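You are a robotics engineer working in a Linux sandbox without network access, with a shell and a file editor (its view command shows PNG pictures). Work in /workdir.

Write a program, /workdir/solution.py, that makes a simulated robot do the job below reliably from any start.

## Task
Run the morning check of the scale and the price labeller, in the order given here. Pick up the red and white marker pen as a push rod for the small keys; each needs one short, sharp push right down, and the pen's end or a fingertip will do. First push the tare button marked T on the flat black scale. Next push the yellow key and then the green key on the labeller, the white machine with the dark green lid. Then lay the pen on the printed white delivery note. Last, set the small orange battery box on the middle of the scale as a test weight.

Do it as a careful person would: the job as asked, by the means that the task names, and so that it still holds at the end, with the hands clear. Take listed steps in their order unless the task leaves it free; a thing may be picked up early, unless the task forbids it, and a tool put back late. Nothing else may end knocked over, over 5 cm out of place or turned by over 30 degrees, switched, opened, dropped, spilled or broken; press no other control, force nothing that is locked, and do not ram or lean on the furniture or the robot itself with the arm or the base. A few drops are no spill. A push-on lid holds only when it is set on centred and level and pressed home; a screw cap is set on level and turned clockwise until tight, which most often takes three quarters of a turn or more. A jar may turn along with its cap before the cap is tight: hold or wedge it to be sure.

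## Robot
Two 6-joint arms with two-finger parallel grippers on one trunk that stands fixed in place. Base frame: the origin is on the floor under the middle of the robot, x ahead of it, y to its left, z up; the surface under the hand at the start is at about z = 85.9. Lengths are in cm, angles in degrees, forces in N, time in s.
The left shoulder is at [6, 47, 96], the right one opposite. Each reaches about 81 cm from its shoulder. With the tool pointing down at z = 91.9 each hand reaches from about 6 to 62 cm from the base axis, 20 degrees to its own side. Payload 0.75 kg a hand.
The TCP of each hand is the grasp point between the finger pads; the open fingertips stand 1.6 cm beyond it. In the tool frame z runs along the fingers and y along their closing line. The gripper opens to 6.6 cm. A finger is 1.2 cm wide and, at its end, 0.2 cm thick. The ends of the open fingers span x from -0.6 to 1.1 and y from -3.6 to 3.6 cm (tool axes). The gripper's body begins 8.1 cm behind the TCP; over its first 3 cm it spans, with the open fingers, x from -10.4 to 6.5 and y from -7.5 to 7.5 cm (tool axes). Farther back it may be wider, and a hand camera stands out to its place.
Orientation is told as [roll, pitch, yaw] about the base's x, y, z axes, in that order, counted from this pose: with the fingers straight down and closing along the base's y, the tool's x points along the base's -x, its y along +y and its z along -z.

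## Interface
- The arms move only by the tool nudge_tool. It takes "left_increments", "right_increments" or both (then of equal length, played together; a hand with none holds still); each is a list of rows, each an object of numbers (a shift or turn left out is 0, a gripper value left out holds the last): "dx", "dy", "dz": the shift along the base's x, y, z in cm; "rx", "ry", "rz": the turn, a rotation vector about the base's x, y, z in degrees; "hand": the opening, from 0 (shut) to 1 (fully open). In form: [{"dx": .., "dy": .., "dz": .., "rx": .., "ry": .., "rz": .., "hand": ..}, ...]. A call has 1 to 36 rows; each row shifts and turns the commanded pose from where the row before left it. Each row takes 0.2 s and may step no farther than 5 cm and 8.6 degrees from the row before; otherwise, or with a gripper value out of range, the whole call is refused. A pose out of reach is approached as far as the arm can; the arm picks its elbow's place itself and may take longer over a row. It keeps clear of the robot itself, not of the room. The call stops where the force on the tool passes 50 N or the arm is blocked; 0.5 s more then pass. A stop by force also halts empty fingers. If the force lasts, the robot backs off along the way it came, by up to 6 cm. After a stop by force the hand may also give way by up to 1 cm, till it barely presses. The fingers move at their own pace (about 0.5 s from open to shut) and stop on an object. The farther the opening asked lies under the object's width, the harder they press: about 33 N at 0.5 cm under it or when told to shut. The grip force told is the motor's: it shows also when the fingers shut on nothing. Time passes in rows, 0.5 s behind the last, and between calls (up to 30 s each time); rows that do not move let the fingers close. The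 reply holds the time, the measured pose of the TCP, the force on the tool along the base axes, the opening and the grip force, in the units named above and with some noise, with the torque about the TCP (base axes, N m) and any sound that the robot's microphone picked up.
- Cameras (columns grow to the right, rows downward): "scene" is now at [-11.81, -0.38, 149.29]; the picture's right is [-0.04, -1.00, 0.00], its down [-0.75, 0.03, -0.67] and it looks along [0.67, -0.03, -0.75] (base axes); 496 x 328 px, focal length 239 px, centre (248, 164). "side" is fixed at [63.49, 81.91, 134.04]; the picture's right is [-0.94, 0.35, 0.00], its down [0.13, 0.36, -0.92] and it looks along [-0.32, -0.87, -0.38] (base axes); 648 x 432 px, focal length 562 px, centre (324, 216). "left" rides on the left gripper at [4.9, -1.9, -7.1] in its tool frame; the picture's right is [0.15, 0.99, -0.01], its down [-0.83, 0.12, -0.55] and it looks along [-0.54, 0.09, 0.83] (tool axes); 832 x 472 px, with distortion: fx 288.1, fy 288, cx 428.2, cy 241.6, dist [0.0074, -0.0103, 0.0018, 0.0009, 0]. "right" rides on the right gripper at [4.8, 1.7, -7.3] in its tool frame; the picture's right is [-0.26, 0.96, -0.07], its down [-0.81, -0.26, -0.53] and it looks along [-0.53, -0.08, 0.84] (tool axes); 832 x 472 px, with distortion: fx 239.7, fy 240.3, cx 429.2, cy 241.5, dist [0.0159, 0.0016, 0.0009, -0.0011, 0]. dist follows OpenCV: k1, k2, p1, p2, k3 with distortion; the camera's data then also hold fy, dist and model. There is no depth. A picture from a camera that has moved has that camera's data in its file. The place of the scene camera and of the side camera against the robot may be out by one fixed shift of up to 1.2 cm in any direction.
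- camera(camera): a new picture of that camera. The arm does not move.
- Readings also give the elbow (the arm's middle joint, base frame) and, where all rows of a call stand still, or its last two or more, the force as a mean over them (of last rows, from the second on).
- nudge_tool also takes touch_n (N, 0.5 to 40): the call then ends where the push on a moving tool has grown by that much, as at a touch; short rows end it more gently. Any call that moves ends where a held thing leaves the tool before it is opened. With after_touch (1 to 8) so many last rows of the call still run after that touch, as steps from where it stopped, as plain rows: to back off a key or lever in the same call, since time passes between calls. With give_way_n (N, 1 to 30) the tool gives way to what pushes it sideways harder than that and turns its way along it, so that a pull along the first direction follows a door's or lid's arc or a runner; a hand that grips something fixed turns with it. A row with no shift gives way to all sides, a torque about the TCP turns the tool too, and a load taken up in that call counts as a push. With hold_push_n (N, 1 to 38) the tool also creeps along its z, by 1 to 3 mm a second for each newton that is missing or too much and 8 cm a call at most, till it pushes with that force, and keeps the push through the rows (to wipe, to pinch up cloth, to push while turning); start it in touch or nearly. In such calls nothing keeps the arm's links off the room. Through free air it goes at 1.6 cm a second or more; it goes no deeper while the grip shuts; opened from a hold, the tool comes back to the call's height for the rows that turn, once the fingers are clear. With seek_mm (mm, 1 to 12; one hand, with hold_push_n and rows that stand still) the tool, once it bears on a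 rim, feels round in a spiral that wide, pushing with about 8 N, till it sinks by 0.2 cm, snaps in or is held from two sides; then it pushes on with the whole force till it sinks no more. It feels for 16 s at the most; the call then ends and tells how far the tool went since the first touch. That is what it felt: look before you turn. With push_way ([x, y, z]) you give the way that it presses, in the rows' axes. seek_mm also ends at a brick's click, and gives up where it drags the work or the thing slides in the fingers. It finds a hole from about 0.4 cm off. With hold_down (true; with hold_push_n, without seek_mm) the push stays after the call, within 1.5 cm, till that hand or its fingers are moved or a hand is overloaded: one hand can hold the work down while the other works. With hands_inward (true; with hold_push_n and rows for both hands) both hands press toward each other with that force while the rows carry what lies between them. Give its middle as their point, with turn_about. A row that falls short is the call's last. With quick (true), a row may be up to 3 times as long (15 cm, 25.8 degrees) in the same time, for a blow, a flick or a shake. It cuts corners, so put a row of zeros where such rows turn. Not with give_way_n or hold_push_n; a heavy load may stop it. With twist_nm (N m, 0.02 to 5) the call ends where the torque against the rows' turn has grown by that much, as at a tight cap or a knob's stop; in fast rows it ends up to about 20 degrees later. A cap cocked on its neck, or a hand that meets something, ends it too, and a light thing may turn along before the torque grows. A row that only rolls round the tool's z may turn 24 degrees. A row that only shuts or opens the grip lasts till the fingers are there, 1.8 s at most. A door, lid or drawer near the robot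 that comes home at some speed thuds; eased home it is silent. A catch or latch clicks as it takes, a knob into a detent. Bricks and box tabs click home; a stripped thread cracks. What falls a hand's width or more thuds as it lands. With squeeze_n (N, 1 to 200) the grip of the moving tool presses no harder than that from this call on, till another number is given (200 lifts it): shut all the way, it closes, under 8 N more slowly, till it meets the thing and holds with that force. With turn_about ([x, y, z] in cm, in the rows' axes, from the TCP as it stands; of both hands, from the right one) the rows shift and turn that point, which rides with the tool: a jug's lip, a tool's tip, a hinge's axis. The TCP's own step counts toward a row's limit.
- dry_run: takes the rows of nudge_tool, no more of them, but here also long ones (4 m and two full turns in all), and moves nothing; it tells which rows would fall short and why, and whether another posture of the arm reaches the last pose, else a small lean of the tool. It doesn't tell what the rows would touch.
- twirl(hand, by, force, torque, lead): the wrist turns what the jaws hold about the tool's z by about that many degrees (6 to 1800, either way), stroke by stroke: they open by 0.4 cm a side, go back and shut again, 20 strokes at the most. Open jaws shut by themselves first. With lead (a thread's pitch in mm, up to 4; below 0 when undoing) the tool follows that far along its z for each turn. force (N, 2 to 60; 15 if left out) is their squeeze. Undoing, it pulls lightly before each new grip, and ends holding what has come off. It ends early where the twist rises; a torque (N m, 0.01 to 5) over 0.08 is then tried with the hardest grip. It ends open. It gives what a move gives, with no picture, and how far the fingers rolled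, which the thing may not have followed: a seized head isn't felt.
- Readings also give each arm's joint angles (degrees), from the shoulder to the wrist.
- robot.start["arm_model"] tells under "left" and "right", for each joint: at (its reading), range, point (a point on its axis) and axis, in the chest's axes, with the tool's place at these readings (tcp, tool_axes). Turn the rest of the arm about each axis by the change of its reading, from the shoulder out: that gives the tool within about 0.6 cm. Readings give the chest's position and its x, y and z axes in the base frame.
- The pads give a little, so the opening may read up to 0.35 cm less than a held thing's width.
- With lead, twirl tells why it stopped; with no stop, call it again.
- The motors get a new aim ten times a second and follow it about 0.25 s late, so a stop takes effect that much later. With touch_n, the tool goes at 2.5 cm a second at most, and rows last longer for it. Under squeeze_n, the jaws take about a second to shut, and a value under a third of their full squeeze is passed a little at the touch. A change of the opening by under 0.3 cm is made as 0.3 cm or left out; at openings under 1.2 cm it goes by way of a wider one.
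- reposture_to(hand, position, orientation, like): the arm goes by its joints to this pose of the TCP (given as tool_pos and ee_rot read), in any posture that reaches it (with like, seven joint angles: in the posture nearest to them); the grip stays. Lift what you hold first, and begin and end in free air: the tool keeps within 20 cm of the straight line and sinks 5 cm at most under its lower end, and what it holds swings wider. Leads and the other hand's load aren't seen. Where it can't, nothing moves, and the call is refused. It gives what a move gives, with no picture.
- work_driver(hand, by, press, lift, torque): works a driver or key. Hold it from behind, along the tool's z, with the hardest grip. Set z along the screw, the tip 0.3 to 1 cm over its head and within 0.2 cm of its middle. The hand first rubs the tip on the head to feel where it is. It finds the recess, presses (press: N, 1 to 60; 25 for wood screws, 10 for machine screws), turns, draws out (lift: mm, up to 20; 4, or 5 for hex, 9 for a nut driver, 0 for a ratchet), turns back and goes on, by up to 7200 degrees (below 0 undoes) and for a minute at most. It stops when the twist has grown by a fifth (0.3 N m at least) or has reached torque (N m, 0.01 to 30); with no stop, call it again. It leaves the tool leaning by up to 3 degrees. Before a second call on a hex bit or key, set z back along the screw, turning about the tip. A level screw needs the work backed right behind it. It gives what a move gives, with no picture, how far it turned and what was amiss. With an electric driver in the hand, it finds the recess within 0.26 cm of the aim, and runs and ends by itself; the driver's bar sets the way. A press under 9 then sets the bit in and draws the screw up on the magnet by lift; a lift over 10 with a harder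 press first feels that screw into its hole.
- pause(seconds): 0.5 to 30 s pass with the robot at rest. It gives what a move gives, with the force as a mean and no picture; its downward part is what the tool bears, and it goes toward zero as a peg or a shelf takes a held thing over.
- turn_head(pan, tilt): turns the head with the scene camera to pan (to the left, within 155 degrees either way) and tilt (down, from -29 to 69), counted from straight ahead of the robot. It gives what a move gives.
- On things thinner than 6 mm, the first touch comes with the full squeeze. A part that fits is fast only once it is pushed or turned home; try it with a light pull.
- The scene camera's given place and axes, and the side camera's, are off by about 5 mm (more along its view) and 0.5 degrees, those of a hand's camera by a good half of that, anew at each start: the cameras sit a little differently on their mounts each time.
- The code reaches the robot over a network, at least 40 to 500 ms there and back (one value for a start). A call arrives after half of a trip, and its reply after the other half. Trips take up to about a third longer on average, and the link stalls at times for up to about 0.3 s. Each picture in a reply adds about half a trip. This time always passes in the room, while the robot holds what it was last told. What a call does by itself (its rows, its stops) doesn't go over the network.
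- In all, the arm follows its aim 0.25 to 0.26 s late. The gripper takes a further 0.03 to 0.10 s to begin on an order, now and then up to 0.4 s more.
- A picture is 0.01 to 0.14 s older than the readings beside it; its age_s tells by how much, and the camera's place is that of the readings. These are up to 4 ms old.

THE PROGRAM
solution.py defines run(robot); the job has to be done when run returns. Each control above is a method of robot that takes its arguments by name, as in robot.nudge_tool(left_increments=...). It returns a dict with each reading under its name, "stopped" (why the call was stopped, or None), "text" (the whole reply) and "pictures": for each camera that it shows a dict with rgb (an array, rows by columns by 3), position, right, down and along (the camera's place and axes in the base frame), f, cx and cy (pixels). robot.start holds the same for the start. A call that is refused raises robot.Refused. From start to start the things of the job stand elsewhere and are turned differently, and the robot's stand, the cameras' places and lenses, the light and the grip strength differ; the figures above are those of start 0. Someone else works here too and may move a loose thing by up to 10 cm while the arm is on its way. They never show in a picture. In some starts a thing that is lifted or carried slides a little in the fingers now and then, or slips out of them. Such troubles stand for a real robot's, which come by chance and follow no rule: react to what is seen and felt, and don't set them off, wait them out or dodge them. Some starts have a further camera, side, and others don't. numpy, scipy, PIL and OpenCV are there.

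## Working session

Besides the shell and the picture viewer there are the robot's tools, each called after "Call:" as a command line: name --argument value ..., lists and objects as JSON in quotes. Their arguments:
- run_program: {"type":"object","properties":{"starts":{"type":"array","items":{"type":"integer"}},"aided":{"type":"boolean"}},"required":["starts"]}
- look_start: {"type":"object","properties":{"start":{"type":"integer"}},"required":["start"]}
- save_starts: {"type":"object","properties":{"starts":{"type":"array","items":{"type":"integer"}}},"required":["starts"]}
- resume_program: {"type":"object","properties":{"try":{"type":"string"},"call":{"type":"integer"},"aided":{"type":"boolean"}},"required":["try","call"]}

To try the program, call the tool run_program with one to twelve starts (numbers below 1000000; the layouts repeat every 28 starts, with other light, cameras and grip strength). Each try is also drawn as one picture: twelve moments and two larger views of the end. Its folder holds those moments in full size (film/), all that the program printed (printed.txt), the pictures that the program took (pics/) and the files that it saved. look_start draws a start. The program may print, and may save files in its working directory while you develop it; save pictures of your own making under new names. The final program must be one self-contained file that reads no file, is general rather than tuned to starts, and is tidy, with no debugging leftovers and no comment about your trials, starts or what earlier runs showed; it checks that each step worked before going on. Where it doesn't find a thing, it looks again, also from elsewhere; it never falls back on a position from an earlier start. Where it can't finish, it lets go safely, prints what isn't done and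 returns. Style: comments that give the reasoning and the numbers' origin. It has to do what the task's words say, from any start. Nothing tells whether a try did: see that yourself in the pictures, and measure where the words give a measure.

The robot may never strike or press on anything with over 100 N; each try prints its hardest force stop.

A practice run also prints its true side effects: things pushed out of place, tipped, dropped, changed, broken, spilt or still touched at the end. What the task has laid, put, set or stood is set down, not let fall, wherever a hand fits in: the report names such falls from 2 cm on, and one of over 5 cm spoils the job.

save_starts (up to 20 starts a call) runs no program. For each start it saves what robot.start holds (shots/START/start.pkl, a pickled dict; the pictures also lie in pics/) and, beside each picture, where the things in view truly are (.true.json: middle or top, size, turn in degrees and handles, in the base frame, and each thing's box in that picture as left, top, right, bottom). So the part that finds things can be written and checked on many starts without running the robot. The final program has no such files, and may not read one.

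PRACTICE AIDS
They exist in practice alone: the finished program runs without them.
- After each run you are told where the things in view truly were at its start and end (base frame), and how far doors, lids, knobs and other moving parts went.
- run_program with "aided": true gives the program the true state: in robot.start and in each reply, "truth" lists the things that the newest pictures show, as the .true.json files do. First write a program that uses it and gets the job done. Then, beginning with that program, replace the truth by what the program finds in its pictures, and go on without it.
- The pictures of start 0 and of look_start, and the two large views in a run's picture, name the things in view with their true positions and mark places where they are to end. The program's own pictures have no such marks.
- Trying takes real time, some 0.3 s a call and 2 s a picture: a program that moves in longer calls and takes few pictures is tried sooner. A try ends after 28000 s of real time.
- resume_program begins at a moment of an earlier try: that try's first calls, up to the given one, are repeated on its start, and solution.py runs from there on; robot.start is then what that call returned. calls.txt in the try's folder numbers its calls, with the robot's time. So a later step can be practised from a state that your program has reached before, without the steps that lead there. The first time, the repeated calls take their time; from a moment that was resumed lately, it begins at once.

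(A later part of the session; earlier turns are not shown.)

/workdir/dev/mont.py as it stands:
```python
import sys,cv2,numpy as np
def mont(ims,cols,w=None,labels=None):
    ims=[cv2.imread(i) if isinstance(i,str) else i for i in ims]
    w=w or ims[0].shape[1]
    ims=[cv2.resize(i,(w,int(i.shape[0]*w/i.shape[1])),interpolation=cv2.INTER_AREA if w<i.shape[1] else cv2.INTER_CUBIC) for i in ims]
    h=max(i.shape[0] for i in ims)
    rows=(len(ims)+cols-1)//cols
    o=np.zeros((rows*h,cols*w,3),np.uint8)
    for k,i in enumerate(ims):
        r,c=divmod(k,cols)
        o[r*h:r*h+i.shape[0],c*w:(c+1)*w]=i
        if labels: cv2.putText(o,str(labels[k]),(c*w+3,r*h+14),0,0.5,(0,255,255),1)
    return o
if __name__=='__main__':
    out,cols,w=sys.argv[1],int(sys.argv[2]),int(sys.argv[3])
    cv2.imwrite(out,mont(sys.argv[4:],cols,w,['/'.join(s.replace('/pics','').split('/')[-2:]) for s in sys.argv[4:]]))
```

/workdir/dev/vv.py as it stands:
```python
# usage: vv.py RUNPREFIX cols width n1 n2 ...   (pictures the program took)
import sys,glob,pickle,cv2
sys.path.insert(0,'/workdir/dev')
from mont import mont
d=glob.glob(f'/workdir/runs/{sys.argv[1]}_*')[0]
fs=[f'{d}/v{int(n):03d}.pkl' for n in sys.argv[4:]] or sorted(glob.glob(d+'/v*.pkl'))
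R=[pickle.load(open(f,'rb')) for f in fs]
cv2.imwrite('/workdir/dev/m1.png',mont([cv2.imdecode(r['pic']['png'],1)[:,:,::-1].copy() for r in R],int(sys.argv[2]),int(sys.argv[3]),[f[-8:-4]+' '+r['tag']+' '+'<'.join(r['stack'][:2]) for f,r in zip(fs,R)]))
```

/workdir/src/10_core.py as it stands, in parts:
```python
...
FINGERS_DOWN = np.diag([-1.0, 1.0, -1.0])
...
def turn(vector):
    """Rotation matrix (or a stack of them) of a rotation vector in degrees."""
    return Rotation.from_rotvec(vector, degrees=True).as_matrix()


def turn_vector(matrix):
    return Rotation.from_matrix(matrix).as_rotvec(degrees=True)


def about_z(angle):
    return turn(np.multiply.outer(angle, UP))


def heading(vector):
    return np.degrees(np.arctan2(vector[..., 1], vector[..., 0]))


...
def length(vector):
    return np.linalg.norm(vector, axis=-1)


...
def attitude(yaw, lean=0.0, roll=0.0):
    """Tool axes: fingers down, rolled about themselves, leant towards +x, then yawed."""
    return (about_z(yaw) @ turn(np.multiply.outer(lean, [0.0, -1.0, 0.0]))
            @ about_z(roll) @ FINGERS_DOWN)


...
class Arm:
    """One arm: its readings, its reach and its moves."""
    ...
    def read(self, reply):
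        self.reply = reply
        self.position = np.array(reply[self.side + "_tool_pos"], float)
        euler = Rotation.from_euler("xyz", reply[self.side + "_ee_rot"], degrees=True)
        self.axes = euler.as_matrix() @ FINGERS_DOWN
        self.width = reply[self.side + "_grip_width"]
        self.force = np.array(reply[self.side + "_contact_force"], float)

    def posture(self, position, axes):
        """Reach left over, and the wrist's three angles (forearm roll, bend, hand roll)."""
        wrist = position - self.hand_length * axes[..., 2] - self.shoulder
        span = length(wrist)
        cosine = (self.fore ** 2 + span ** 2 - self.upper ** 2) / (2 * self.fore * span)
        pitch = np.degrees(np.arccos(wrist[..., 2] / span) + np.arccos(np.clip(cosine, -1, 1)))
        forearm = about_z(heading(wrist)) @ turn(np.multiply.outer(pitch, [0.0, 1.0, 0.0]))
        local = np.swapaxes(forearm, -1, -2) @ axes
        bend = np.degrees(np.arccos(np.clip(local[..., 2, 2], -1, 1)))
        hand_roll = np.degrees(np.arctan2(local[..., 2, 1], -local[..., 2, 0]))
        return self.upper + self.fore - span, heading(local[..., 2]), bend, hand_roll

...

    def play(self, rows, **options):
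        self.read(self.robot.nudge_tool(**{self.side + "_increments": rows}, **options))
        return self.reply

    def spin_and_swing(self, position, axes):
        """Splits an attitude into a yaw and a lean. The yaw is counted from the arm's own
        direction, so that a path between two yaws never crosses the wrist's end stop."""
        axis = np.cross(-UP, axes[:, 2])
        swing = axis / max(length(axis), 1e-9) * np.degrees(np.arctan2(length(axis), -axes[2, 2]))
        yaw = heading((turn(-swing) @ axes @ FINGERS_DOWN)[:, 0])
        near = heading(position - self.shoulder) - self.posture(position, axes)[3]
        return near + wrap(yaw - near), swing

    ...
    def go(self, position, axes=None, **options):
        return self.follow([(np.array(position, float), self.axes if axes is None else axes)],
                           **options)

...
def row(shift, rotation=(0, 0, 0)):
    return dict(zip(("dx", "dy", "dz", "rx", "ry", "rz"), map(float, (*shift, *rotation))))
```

Call:
run_program --starts '[12]' --aided true

```text
start 12: the program ran to its end; ended at 55 s after 45 calls; force stops 0; side effects: none; picture: runs/005_start12/film.png
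truly, at the start (base frame, cm): marker pen middle [40.2, 47.2, 86.4], turned 100.0 degrees; kitchen scale tare button middle [49.8, -15.9, 87.4], slid to -0.0 (shut 0.0, open 0.2); clear key middle [62.6, -7.0, 95.7], slid to -0.0 (shut 0.0, open 0.2); print key middle [62.4, -1.5, 95.7], slid to -0.0 (shut 0.0, open 0.2); delivery note middle [56.8, 28.6, 85.5], turned -92.0 degrees; battery box middle [43.3, 23.3, 87.5], turned 131.0 degrees; kitchen scale pan top [42.2, -6.9, 87.3], turned 12.0 degrees; kitchen scale middle [42.6, -8.6, 86.4], turned 12.0 degrees; price labeller middle [67.5, -10.4, 96.3], turned -88.0 degrees; labeller roll lid middle [71.2, -4.3, 96.1], turned to -0.0 degrees (shut 0.0, open 105.0)
truly, at the end (base frame, cm): marker pen middle [40.2, 47.2, 86.4], turned 100.0 degrees; kitchen scale tare button middle [49.8, -15.9, 87.4], slid to -0.0 (shut 0.0, open 0.2); clear key middle [62.6, -7.0, 95.7], slid to -0.0 (shut 0.0, open 0.2); print key middle [62.4, -1.5, 95.7], slid to -0.0 (shut 0.0, open 0.2); delivery note middle [56.8, 28.6, 85.5], turned -92.0 degrees; battery box middle [43.3, 23.3, 87.5], turned 131.0 degrees; kitchen scale pan top [42.2, -6.9, 87.3], turned 12.0 degrees; kitchen scale middle [42.6, -8.6, 86.4], turned 12.0 degrees; labeller roll lid middle [71.2, -4.3, 96.1], turned to -0.0 degrees (shut 0.0, open 105.0); price labeller middle [67.5, -10.4, 96.3], turned -88.0 degrees; right bench drawer middle [43.2, -27.1, 73.6], slid to 0.0 (shut 0.0, open 33.0); boxed bulb middle [70.4, 27.3, 91.3], turned -41.0 degrees; left bench drawer middle [41.1, 48.9, 73.6], slid to 0.0 (shut 0.0, open 33.0); bathroom cleaner bottle middle [55.7, 71.4, 89.0], turned -177.0 degrees
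truly, parts that move: kitchen scale tare button slides from 0 (shut) to 2 (open) mm: -0 at the start, -0 to -0 on the way, -0 at the end; clear key slides from 0 (shut) to 2 (open) mm: -0 at the start, -0 to 1.5 on the way, -0 at the end; print key slides from 0 (shut) to 2 (open) mm: -0 at the start, -0 to 1.5 on the way, -0 at the end; labeller roll lid turns from 0 (shut) to 105 (open) degrees: -0 at the start, -0 to -0 on the way, -0 at the end; left bench drawer slides from 0 (shut) to 330 (open) mm: 0 at the start, 0 to 0 on the way, 0 at the end; right bench drawer slides from 0 (shut) to 330 (open) mm: 0 at the start, 0 to 0 on the way, 0 at the end
 -7.72, 97.55] [0.2, 57.1, -162.7] F [5.0, 6.9, 4.7] w 0.0 23.3  
  #18 t29.2 R 1 [61.58, -7.77, 97.32] [0.1, 57.3, -162.9] F [4.5, 4.4, 5.0] w 0.0 23.2  
  #19 t30.1 R 1 [61.59, -7.76, 96.99] [-0.1, 57.5, -163.0] F [2.8, 3.9, 6.5] w 0.0 24.0  
  #20 t31.0 R 1 [61.6, -7.75, 96.82] [-0.2, 57.8, -163.0] F [3.0, 3.9, 6.8] w 0.0 24.2  {'heard': 'click'}
  #21 t31.9 R 1 [61.69, -7.69, 96.77] [-0.3, 58.2, -163.0] F [4.0, 4.2, 9.1] w 0.0 23.8  
  #22 t32.8 R 1 [61.71, -7.6, 96.78] [-0.5, 58.8, -163.0] F [3.5, 5.1, 9.9] w 0.0 23.2  
  #23 t33.6 R 1 [61.75, -7.58, 96.76] [-0.7, 59.2, -163.3] F [4.5, 5.8, 11.0] w 0.0 24.0  
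  #24 t34.5 R 1 [61.84, -7.52, 96.75] [-0.9, 59.7, -163.3] F [4.8, 6.3, 13.4] w 0.0 23.5  
  #25 pic v006 right  
  #26 pic v007 side  
  #27 t36.2 R 2 [61.62, -7.71, 98.73] [2.2, 54.7, -160.9] F [-1.5, -1.1, -8.1] w 0.0 23.3  
  #28 pic v008 right  
  #29 pic v009 side  
  #30 t38.1 R 3 [55.02, -4.32, 101.61] [-0.8, 57.8, -163.7] F [15.9, 16.4, 0.0] w 0.0 23.2 go 
  #31 pic v010 right  see
keys [62.8  -7.26 95.35] [62.66 -1.76 95.35] tip [ 56.26  -3.93 100.67]
  #32 t39.5 R 2 [57.51, -3.59, 100.08] [-0.8, 58.2, -163.8] F [-15.6, -15.9, -1.4] w 0.0 23.8 go 
  #33 pic v011 right  see
keys [62.77 -7.28 95.45] [62.72 -1.78 95.45] tip [58.76 -3.2  99.15]
  #34 t42.0 R 8 [61.78, -1.65, 96.83] [0.5, 56.5, -162.1] F [19.9, 22.5, 3.8] w 0.0 24.1  {'heard': 'click'}
err [-0.28 -0.51 -0.42]
  #35 t44.1 R 7 [61.54, -2.18, 96.95] [0.8, 56.0, -162.5] F [22.0, 23.9, 0.9] w 0.0 23.2  {'heard': 'click'}
err [-0.04  0.04 -0.52]
  #36 t46.2 R 7 [61.44, -2.24, 97.34] [0.2, 56.7, -162.7] F [23.3, 25.5, -0.7] w 0.0 23.4  
err [ 0.06  0.08 -0.93]
  #37 t47.5 R 3 [61.44, -2.25, 97.37] [0.2, 56.7, -162.6] F [23.0, 24.7, -0.9] w 0.0 23.1  
  #38 pic v012 side  
  #39 t51.7 R 16 [61.75, -2.04, 103.52] [-1.4, 59.7, -163.8] F [-8.9, -10.8, -5.9] w 0.0 23.7  {'heard': 'click'}
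4]
right_grip_width: 0.0
right_gripper_force: 23.7
right_joint angles: [45.2, 46.7, 0.0, 40.7, -36.4, 42.0, -135.8]
right_elbow: [24.29, -28.62, 112.22]
right joints allow a turn about the tool's z of: [310.0, -30.0]
a touch in row 12; it went on from row 15
chest position: [0.01, -0.02, 96.01]
chest axes: [[1.0, 0.0, 0.0], [0.0, 1.0, 0.0], [0.0, 0.0, 1.0]]
head pan, tilt: [8.1, 46.0]
heard: click
  #40 pic v013 right  
  #41 pic v014 side  
  #42 t54.0 R 5 [48.71, -5.66, 109.19] [-1.7, 60.0, -163.9] F [12.5, 15.1, 3.5] w 0.0 24.1 go 
  #43 pic v015 right  
  #44 pic v016 side  
  #45 pic v017 scene
```

```bash
cd /workdir; sed -n 6,26p runs/005_start12/printed.txt; python3 dev/vv.py 005 3 640 5 6 7 11 12 15
```

```text
  #6 t16.3 R 32 [47.8, -11.86, 108.32] [0.3, 54.9, -163.2] F [-9.6, -12.8, -3.9] w 0.0 23.8  
[49.5, 9.0, 0.0, 90.4, -44.5, 39.6, -122.6] (np.float64(13.88055785639439), np.float64(-44.408892939543705), np.float64(39.587443108632684), np.float64(-122.6650775826595))
  #7 pic v002 right  
  #8 t18.1 R 3 [54.58, -9.13, 100.69] [0.7, 57.0, -161.8] F [-10.8, -10.8, 0.2] w 0.0 23.2 go 
  #9 pic v003 right  see
keys [62.75 -7.32 95.46] [62.62 -1.82 95.46] tip [55.81 -8.75 99.73]
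  #10 t19.5 R 2 [58.05, -8.73, 98.41] [0.0, 57.1, -163.1] F [-14.5, -11.9, 0.3] w 0.0 23.8 go 
  #11 pic v004 right  see
keys [62.77 -7.39 95.53] [62.65 -1.89 95.53] tip [59.28 -8.36 97.46]
  #12 t21.9 R 7 [61.74, -7.54, 98.6] [-0.6, 57.6, -163.1] F [3.2, 4.1, 6.8] w 0.0 23.4  
err [-0.21 -0.25 -2.13]
  #13 t23.8 R 6 [61.53, -7.74, 97.51] [0.0, 56.6, -163.1] F [5.6, 7.4, 4.3] w 0.0 23.0  
err [ 0.01 -0.02 -1.02]
  #14 t25.9 R 7 [61.52, -7.77, 97.46] [0.5, 56.6, -162.5] F [8.4, 8.9, 3.5] w 0.0 23.8  
err [ 0.02  0.01 -0.97]
  #15 t27.1 R 3 [61.52, -7.77, 97.46] [0.5, 56.6, -162.5] F [5.5, 5.4, 2.8] w 0.0 23.6  
  #16 pic v005 side  
  #17 t28.3 R 1 [61.6, -7.72, 97.55] [0.2, 57.1, -162.7] F [5.0, 6.9, 4.7] w 0.0 23.3  
  #18 t29.2 R 1 [61.58, -7.77, 97.32] [0.1, 57.3, -162.9] F [4.5, 4.4, 5.0] w 0.0 23.2  
  #19 t30.1 R 1 [61.59, -7.76, 96.99] [-0.1, 57.5, -163.0] F [2.8, 3.9, 6.5] w 0.0 24.0  
  #20 t31.0 R 1 [61.6, -7.75, 96.82] [-0.2, 57.8, -163.0] F [3.0, 3.9, 6.8] w 0.0 24.2  {'heard': 'click'}
```

View /workdir/dev/m1.png

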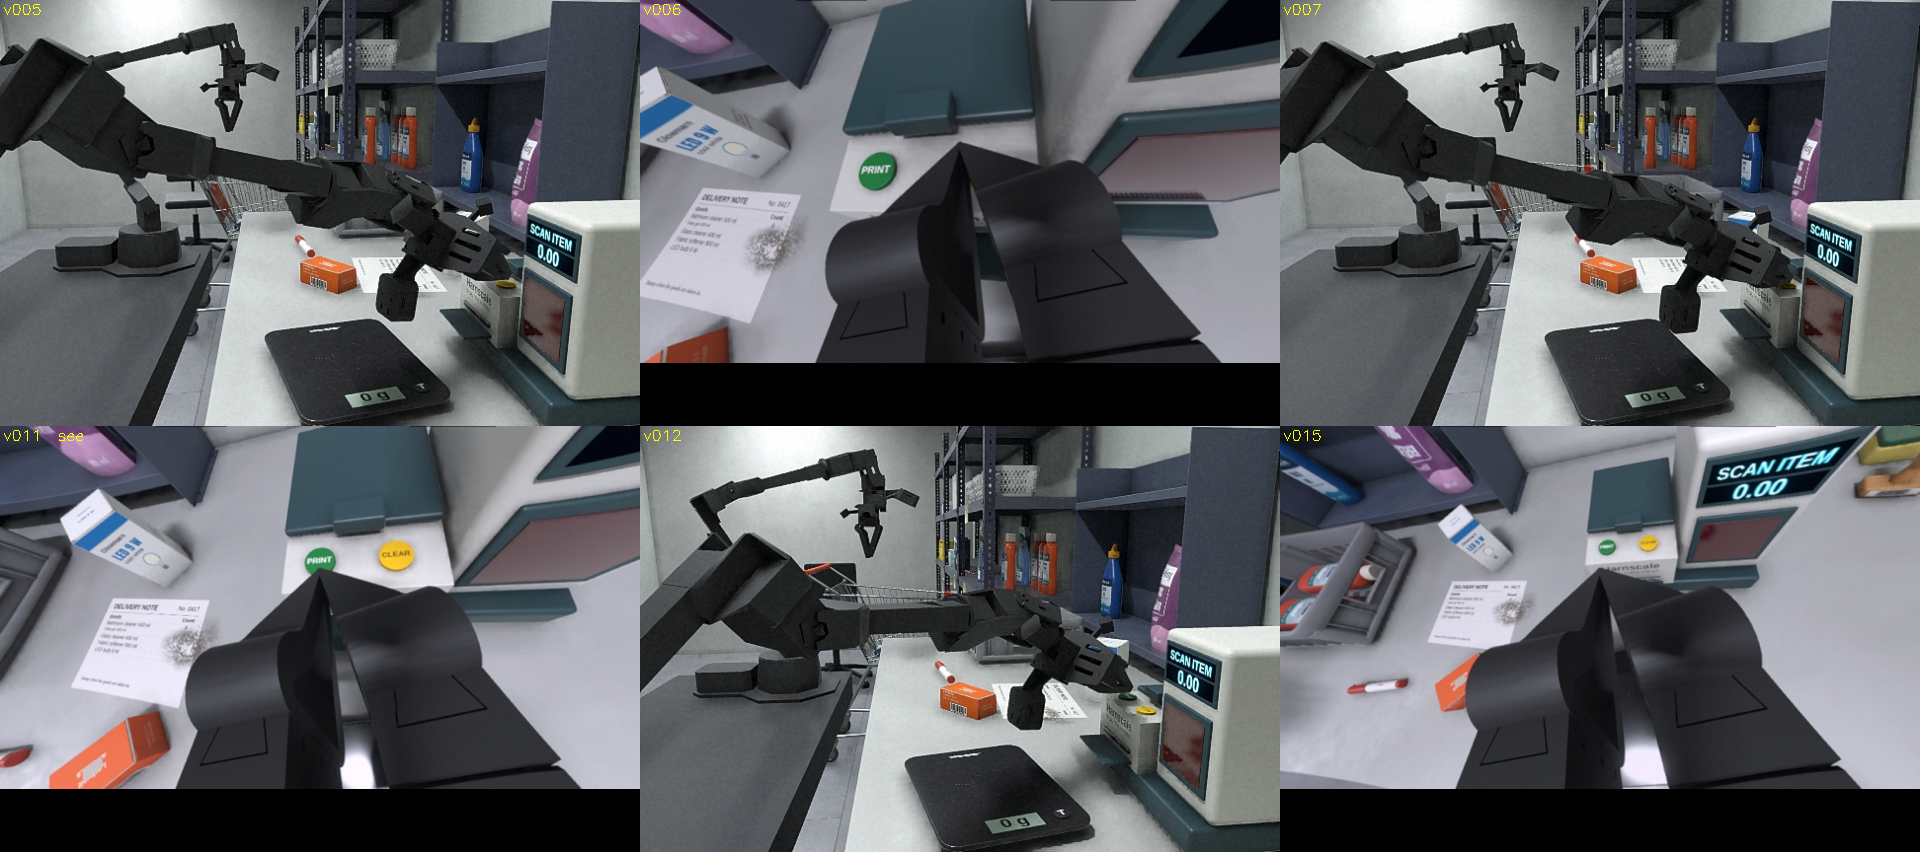

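```bash
cd /workdir; python3 - <<'E'
s=open('src/10_core.py').read()
a=s.index("    def posture(self");b=s.index("    def play(self")
s=s[:a]+'''    def joints_for(self, position, axes):
        """Inverse kinematics: waist, shoulder, elbow, forearm roll, wrist bend, hand roll.
        Shoulder and elbow count from the upright and from the stretched arm."""
        wrist = position - self.hand_length * axes[..., 2] - self.shoulder
        span = length(wrist)
        slope = np.degrees(np.arccos(wrist[..., 2] / span))
        rise, fall = (np.degrees(np.arccos(np.clip((a * a + span ** 2 - b * b) / (2 * a * span), -1, 1)))
                      for a, b in ((self.upper, self.fore), (self.fore, self.upper)))
        forearm = about_z(heading(wrist)) @ about_y(slope + fall)
        hand = np.swapaxes(forearm, -1, -2) @ axes
        return np.stack([heading(wrist), slope - rise, rise + fall, heading(hand[..., 2]),
                         np.degrees(np.arccos(np.clip(hand[..., 2, 2], -1, 1))),
                         np.degrees(np.arctan2(hand[..., 2, 1], -hand[..., 2, 0]))], axis=-1)

    def pose_for(self, joints):
        waist, shoulder, elbow, fore_roll, bend, hand_roll = joints
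        upper = about_z(waist) @ about_y(shoulder)
        forearm = upper @ about_y(elbow)
        axes = forearm @ about_z(fore_roll) @ about_y(bend) @ about_z(hand_roll)
        return (self.shoulder + self.upper * upper[:, 2] + self.fore * forearm[:, 2]
                + self.hand_length * axes[:, 2]), axes

    def reaches(self, position, axes, elbow=22.0):
        """Whether poses lie some degrees inside all joints' ranges, with neither the elbow
        nor the wrist straight."""
        joints = self.joints_for(position, axes)
        return np.all((joints > (-150, -45, elbow, -100, 12, -168))
                      & (joints < (150, 79, 150, 100, 121, 168)), axis=-1)

'''+s[b:]
s=s.replace("self.posture(position, axes)[3]","self.joints_for(position, axes)[5]")
s=s.replace('''def heading(''','''def about_y(angle):
    return turn(np.multiply.outer(angle, [0.0, 1.0, 0.0]))


def heading(''')
s=s.replace('''    return (about_z(yaw) @ turn(np.multiply.outer(lean, [0.0, -1.0, 0.0]))
            @ about_z(roll) @ FINGERS_DOWN)''','''    return about_z(yaw) @ about_y(-lean) @ about_z(roll) @ FINGERS_DOWN''')
open('src/10_core.py','w').write(s)
E
cat > dev/exp2.py <<'E'
def run(robot):
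    import pickle
    L,R=Arm(robot,'left'),Arm(robot,'right');log=[]
    for A in(L,R):
        A.cp,A.cR=A.position.copy(),A.axes.copy()
        def play(rows,A=A,old=A.play,**o):
            for r in rows:
                A.cp=A.cp+[r.get(k,0) for k in('dx','dy','dz')];A.cR=turn([r.get(k,0) for k in('rx','ry','rz')])@A.cR
            x=old(rows,**o)
            log.append((A.side,robot.tag,A.joints_for(A.cp,A.cR),A.joints_for(A.position,A.axes),A.position-A.cp,A.force,x['t']));return x
        A.play=play
    L.go([24,55,113]);R.go([24,-47,113])
    for A,p,ax in((R,[35,-30,105],attitude(0)),(R,[55,-20,100],attitude(30,30)),(L,[40,30,102],attitude(0))):
        robot.tag='go';A.go(p,ax);robot.tag='wait';A.play([{}]*3);A.play([{}]*10)
        for sg,n,st in((1,1,5),(1,2,.5),(-1,7,.5),(-1,1,4),(0,2,0)):
            for k in range(n):
                robot.tag=f'{sg*st}'
                p,a=A.pose_for(A.joints_for(A.cp,A.cR)+sg*st*np.array([1,-1,1,1,1,1]));m=4 if st>1 else 1
                A.play([row((p-A.cp)/m,turn_vector(a@A.cR.T)/m)]*m)
    pickle.dump(log,open('log.pkl','wb'))
    print('.'*4000)
E
cat src/10_core.py dev/exp2.py dev/debug.py > solution.py; sed -i "s/print('.'\*4000)/print(' '*4000)/" solution.py
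```

```text
(no output)
```

Call:
run_program --starts '[12]' --aided true

```text
start 12: the program ran to its end; ended at 64 s after 50 calls; force stops 0; side effects: none; picture: runs/006_start12/film.png
truly, at the start (base frame, cm): marker pen middle [40.2, 47.2, 86.4], turned 100.0 degrees; kitchen scale tare button middle [49.8, -15.9, 87.4], slid to -0.0 (shut 0.0, open 0.2); clear key middle [62.6, -7.0, 95.7], slid to -0.0 (shut 0.0, open 0.2); print key middle [62.4, -1.5, 95.7], slid to -0.0 (shut 0.0, open 0.2); delivery note middle [56.8, 28.6, 85.5], turned -92.0 degrees; battery box middle [43.3, 23.3, 87.5], turned 131.0 degrees; kitchen scale pan top [42.2, -6.9, 87.3], turned 12.0 degrees; kitchen scale middle [42.6, -8.6, 86.4], turned 12.0 degrees; price labeller middle [67.5, -10.4, 96.3], turned -88.0 degrees; labeller roll lid middle [71.2, -4.3, 96.1], turned to -0.0 degrees (shut 0.0, open 105.0)
truly, at the end (base frame, cm): marker pen middle [40.2, 47.2, 86.4], turned 100.0 degrees; kitchen scale tare button middle [49.8, -15.9, 87.4], slid to -0.0 (shut 0.0, open 0.2); clear key middle [62.6, -7.0, 95.7], slid to -0.0 (shut 0.0, open 0.2); print key middle [62.4, -1.5, 95.7], slid to -0.0 (shut 0.0, open 0.2); delivery note middle [56.8, 28.6, 85.5], turned -92.0 degrees; battery box middle [43.3, 23.3, 87.5], turned 131.0 degrees; kitchen scale pan top [42.2, -6.9, 87.3], turned 12.0 degrees; price labeller middle [67.5, -10.4, 96.3], turned -88.0 degrees; labeller roll lid middle [71.2, -4.3, 96.1], turned to -0.0 degrees (shut 0.0, open 105.0); kitchen scale middle [42.6, -8.6, 86.4], turned 12.0 degrees; right bench drawer middle [43.2, -27.1, 73.6], slid to 0.0 (shut 0.0, open 33.0); measuring jug middle [86.7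, -29.6, 92.8], turned -115.0 degrees; boxed bulb middle [70.4, 27.3, 91.3], turned -41.0 degrees; rubber stamp middle [77.6, -43.1, 89.4], turned -102.0 degrees; left bench drawer middle [41.1, 48.9, 73.6], slid to 0.0 (shut 0.0, open 33.0); sponge middle [88.0, -46.0, 87.2]
truly, parts that move: kitchen scale tare button slides from 0 (shut) to 2 (open) mm: -0 at the start, -0 to -0 on the way, -0 at the end; clear key slides from 0 (shut) to 2 (open) mm: -0 at the start, -0 to -0 on the way, -0 at the end; print key slides from 0 (shut) to 2 (open) mm: -0 at the start, -0 to -0 on the way, -0 at the end; labeller roll lid turns from 0 (shut) to 105 (open) degrees: -0 at the start, -0 to -0 on the way, -0 at the end; left bench drawer slides from 0 (shut) to 330 (open) mm: 0 at the start, 0 to 0 on the way, 0 at the end; right bench drawer slides from 0 (shut) to 330 (open) mm: 0 at the start, 0 to 0 on the way, 0 at the end
```

```bash
cd /workdir; python3 - <<'E'
import pickle,glob,numpy as np
f=lambda a:' '.join(f'{x:5.2f}' for x in a)
g=lambda a:' '.join(f'{x:4.1f}' for x in a)
log=pickle.load(open(sorted(glob.glob('runs/*/log.pkl'))[-1],'rb'));last={}
for s,tag,qc,q,dp,F,t in log:
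    print(s[0],f'{tag:5}','qc-q',f(qc-q),'| dq',g(q-last.get(s,q)));last[s]=q
E
```

```text
l       qc-q -0.69 -0.08  0.73  0.84 -0.79 -0.57 | dq  0.0  0.0  0.0  0.0  0.0  0.0
r       qc-q  1.61 -0.91  2.16 -1.14 -1.24  1.48 | dq  0.0  0.0  0.0  0.0  0.0  0.0
r go    qc-q  0.77  1.24 -0.23 -0.85 -1.07  0.93 | dq 31.3 25.3 -4.8 -0.4 -20.3 31.5
r wait  qc-q  0.52  1.14 -0.10 -0.70 -0.85  0.57 | dq  0.2  0.1 -0.1 -0.2 -0.2  0.4
r wait  qc-q  0.52  1.14 -0.10 -0.70 -0.85  0.57 | dq  0.0  0.0  0.0  0.0  0.0  0.0
r 5     qc-q  0.80 -0.20  0.79 -0.24 -0.43  0.61 | dq  4.7 -3.7  4.1  4.5  4.6  5.0
r 0.5   qc-q  0.65 -0.42  1.07 -0.12 -0.69  0.45 | dq  0.6 -0.3  0.2  0.4  0.8  0.7
r 0.5   qc-q  0.76 -0.20  0.89 -0.27 -0.50  0.52 | dq  0.4 -0.7  0.7  0.6  0.3  0.4
r -0.5  qc-q  0.28  0.35  0.32 -0.40 -1.00  0.06 | dq -0.0 -0.1  0.1 -0.4  0.0 -0.0
r -0.5  qc-q  0.34  0.88 -0.13 -0.51 -1.00  0.03 | dq -0.6 -0.0 -0.1 -0.4 -0.5 -0.5
r -0.5  qc-q  0.35  1.30 -0.20 -0.53 -0.97  0.14 | dq -0.5  0.1 -0.4 -0.5 -0.5 -0.6
r -0.5  qc-q  0.40  1.12 -0.02 -0.61 -1.16  0.20 | dq -0.6  0.7 -0.7 -0.4 -0.3 -0.6
r -0.5  qc-q  0.44  1.28 -0.13 -0.63 -0.95  0.25 | dq -0.5  0.3 -0.4 -0.5 -0.7 -0.5
r -0.5  qc-q  0.48  1.16 -0.05 -0.81 -1.02  0.29 | dq -0.5  0.6 -0.6 -0.3 -0.4 -0.5
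r -0.5  qc-q  0.45  1.19 -0.12 -0.95 -1.01  0.27 | dq -0.5  0.5 -0.4 -0.4 -0.5 -0.5
r -4    qc-q  0.49  1.01 -0.16 -0.96 -1.01  0.55 | dq -4.0  4.2 -4.0 -4.0 -4.0 -4.3
r 0     qc-q  0.46  0.98 -0.12 -0.82 -0.97  0.51 | dq  0.0  0.0 -0.0 -0.1 -0.0  0.0
r 0     qc-q  0.46  0.98 -0.12 -0.82 -0.97  0.51 | dq  0.0  0.0  0.0  0.0  0.0  0.0
r go    qc-q  0.52  1.06 -1.20 -1.91 -0.72  1.61 | dq -1.1 24.6 -18.4  3.4 -35.1 -32.2
r wait  qc-q  0.56  0.88 -1.01 -1.95 -0.54  1.67 | dq -0.0  0.2 -0.2  0.0 -0.2 -0.1
r wait  qc-q  0.56  0.88 -1.01 -1.95 -0.54  1.67 | dq  0.0  0.0  0.0  0.0  0.0  0.0
r 5     qc-q  0.94 -1.32  0.21 -1.47 -0.19  1.68 | dq  4.6 -2.8  3.8  4.5  4.7  5.0
r 0.5   qc-q  0.67 -1.26  0.04 -0.99 -0.24  1.11 | dq  0.8 -0.6  0.7  0.0  0.5  1.1
r 0.5   qc-q  0.86 -1.19 -0.04 -1.37 -0.11  1.56 | dq  0.3 -0.6  0.6  0.9  0.4  0.0
r -0.5  qc-q  0.59 -0.69 -0.49 -1.97 -0.68  1.32 | dq -0.2  0.0 -0.0  0.1  0.1 -0.3
r -0.5  qc-q  0.56 -0.15 -0.62 -1.84 -0.95  1.34 | dq -0.5 -0.0 -0.4 -0.6 -0.2 -0.5
r -0.5  qc-q  0.56  0.29 -0.89 -1.89 -0.74  1.35 | dq -0.5  0.1 -0.2 -0.4 -0.7 -0.5
r -0.5  qc-q  0.44  0.74 -0.49 -1.64 -1.01  1.30 | dq -0.4  0.1 -0.9 -0.8 -0.2 -0.4
r -0.5  qc-q  0.61  0.91 -0.93 -2.06 -0.72  1.53 | dq -0.7  0.3 -0.1 -0.1 -0.8 -0.7
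r -0.5  qc-q  0.45  0.80 -0.79 -1.84 -0.94  1.31 | dq -0.3  0.6 -0.6 -0.7 -0.3 -0.3
r -0.5  qc-q  0.51  0.66 -0.47 -2.00 -0.70  1.54 | dq -0.6  0.6 -0.8 -0.3 -0.7 -0.7
r -4    qc-q  0.65  0.55 -0.39 -2.70 -1.26  2.18 | dq -4.1  4.1 -4.1 -3.3 -3.4 -4.6
r 0     qc-q  0.65  0.48 -0.29 -2.70 -1.30  2.18 | dq -0.0  0.1 -0.1  0.0  0.0 -0.0
r 0     qc-q  0.65  0.48 -0.29 -2.70 -1.30  2.18 | dq  0.0  0.0  0.0  0.0  0.0  0.0
l go    qc-q -0.78  1.08 -0.80  0.80 -0.33 -0.98 | dq -50.1 32.5 -9.8  0.1 -22.3 -50.2
l wait  qc-q -0.63  1.05 -0.90  0.62 -0.06 -0.80 | dq -0.2  0.0  0.1  0.2 -0.3 -0.2
l wait  qc-q -0.63  1.05 -0.90  0.62 -0.06 -0.80 | dq  0.0  0.0  0.0  0.0  0.0  0.0
l 5     qc-q -0.29 -1.01  0.39  0.60  0.09 -0.18 | dq  4.7 -2.9  3.7  5.0  4.8  4.4
l 0.5   qc-q -0.49 -1.02  0.46  0.92  0.02 -0.42 | dq  0.7 -0.5  0.4  0.2  0.6  0.7
l 0.5   qc-q -0.27 -0.90  0.19  0.60  0.27 -0.09 | dq  0.3 -0.6  0.8  0.8  0.2  0.2
l -0.5  qc-q -0.86 -0.39 -0.09  0.46 -0.30 -0.70 | dq  0.1 -0.0 -0.2 -0.4  0.1  0.1
l -0.5  qc-q -0.75  0.08 -0.32  0.49 -0.38 -0.67 | dq -0.6  0.0 -0.3 -0.5 -0.4 -0.5
l -0.5  qc-q -0.53  0.57 -0.24  0.11 -0.53 -0.41 | dq -0.7  0.0 -0.6 -0.1 -0.3 -0.8
l -0.5  qc-q -0.60  0.91 -0.51  0.34 -0.19 -0.54 | dq -0.4  0.2 -0.2 -0.7 -0.8 -0.4
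l -0.5  qc-q -0.53  0.66 -0.23  0.16 -0.66 -0.50 | dq -0.6  0.7 -0.8 -0.3 -0.0 -0.5
l -0.5  qc-q -0.61  0.97 -0.54  0.22 -0.41 -0.66 | dq -0.4  0.2 -0.2 -0.6 -0.7 -0.3
l -0.5  qc-q -0.77  0.74 -0.32  0.43 -0.50 -0.95 | dq -0.3  0.7 -0.7 -0.7 -0.4 -0.2
l -4    qc-q -0.68  0.94 -0.89  0.37 -0.14 -0.62 | dq -4.1  3.8 -3.4 -3.9 -4.4 -4.3
l 0     qc-q -0.59  0.96 -0.91  0.32 -0.04 -0.53 | dq -0.1 -0.0  0.0  0.0 -0.1 -0.1
l 0     qc-q -0.59  0.96 -0.91  0.32 -0.04 -0.53 | dq  0.0  0.0  0.0  0.0  0.0  0.0
```

```bash
cd /workdir
cat > dev/exp3.py <<'E'
def run(robot):
    L,R=Arm(robot,'left'),Arm(robot,'right')
    L.go([24,55,113]);R.go([26,-47,113])
    robot.turn_head(pan=8,tilt=46);robot.camera(camera='scene')
    print(' '*4000)
E
cat src/10_core.py dev/exp3.py dev/debug.py > solution.py
```

```text
(no output)
```

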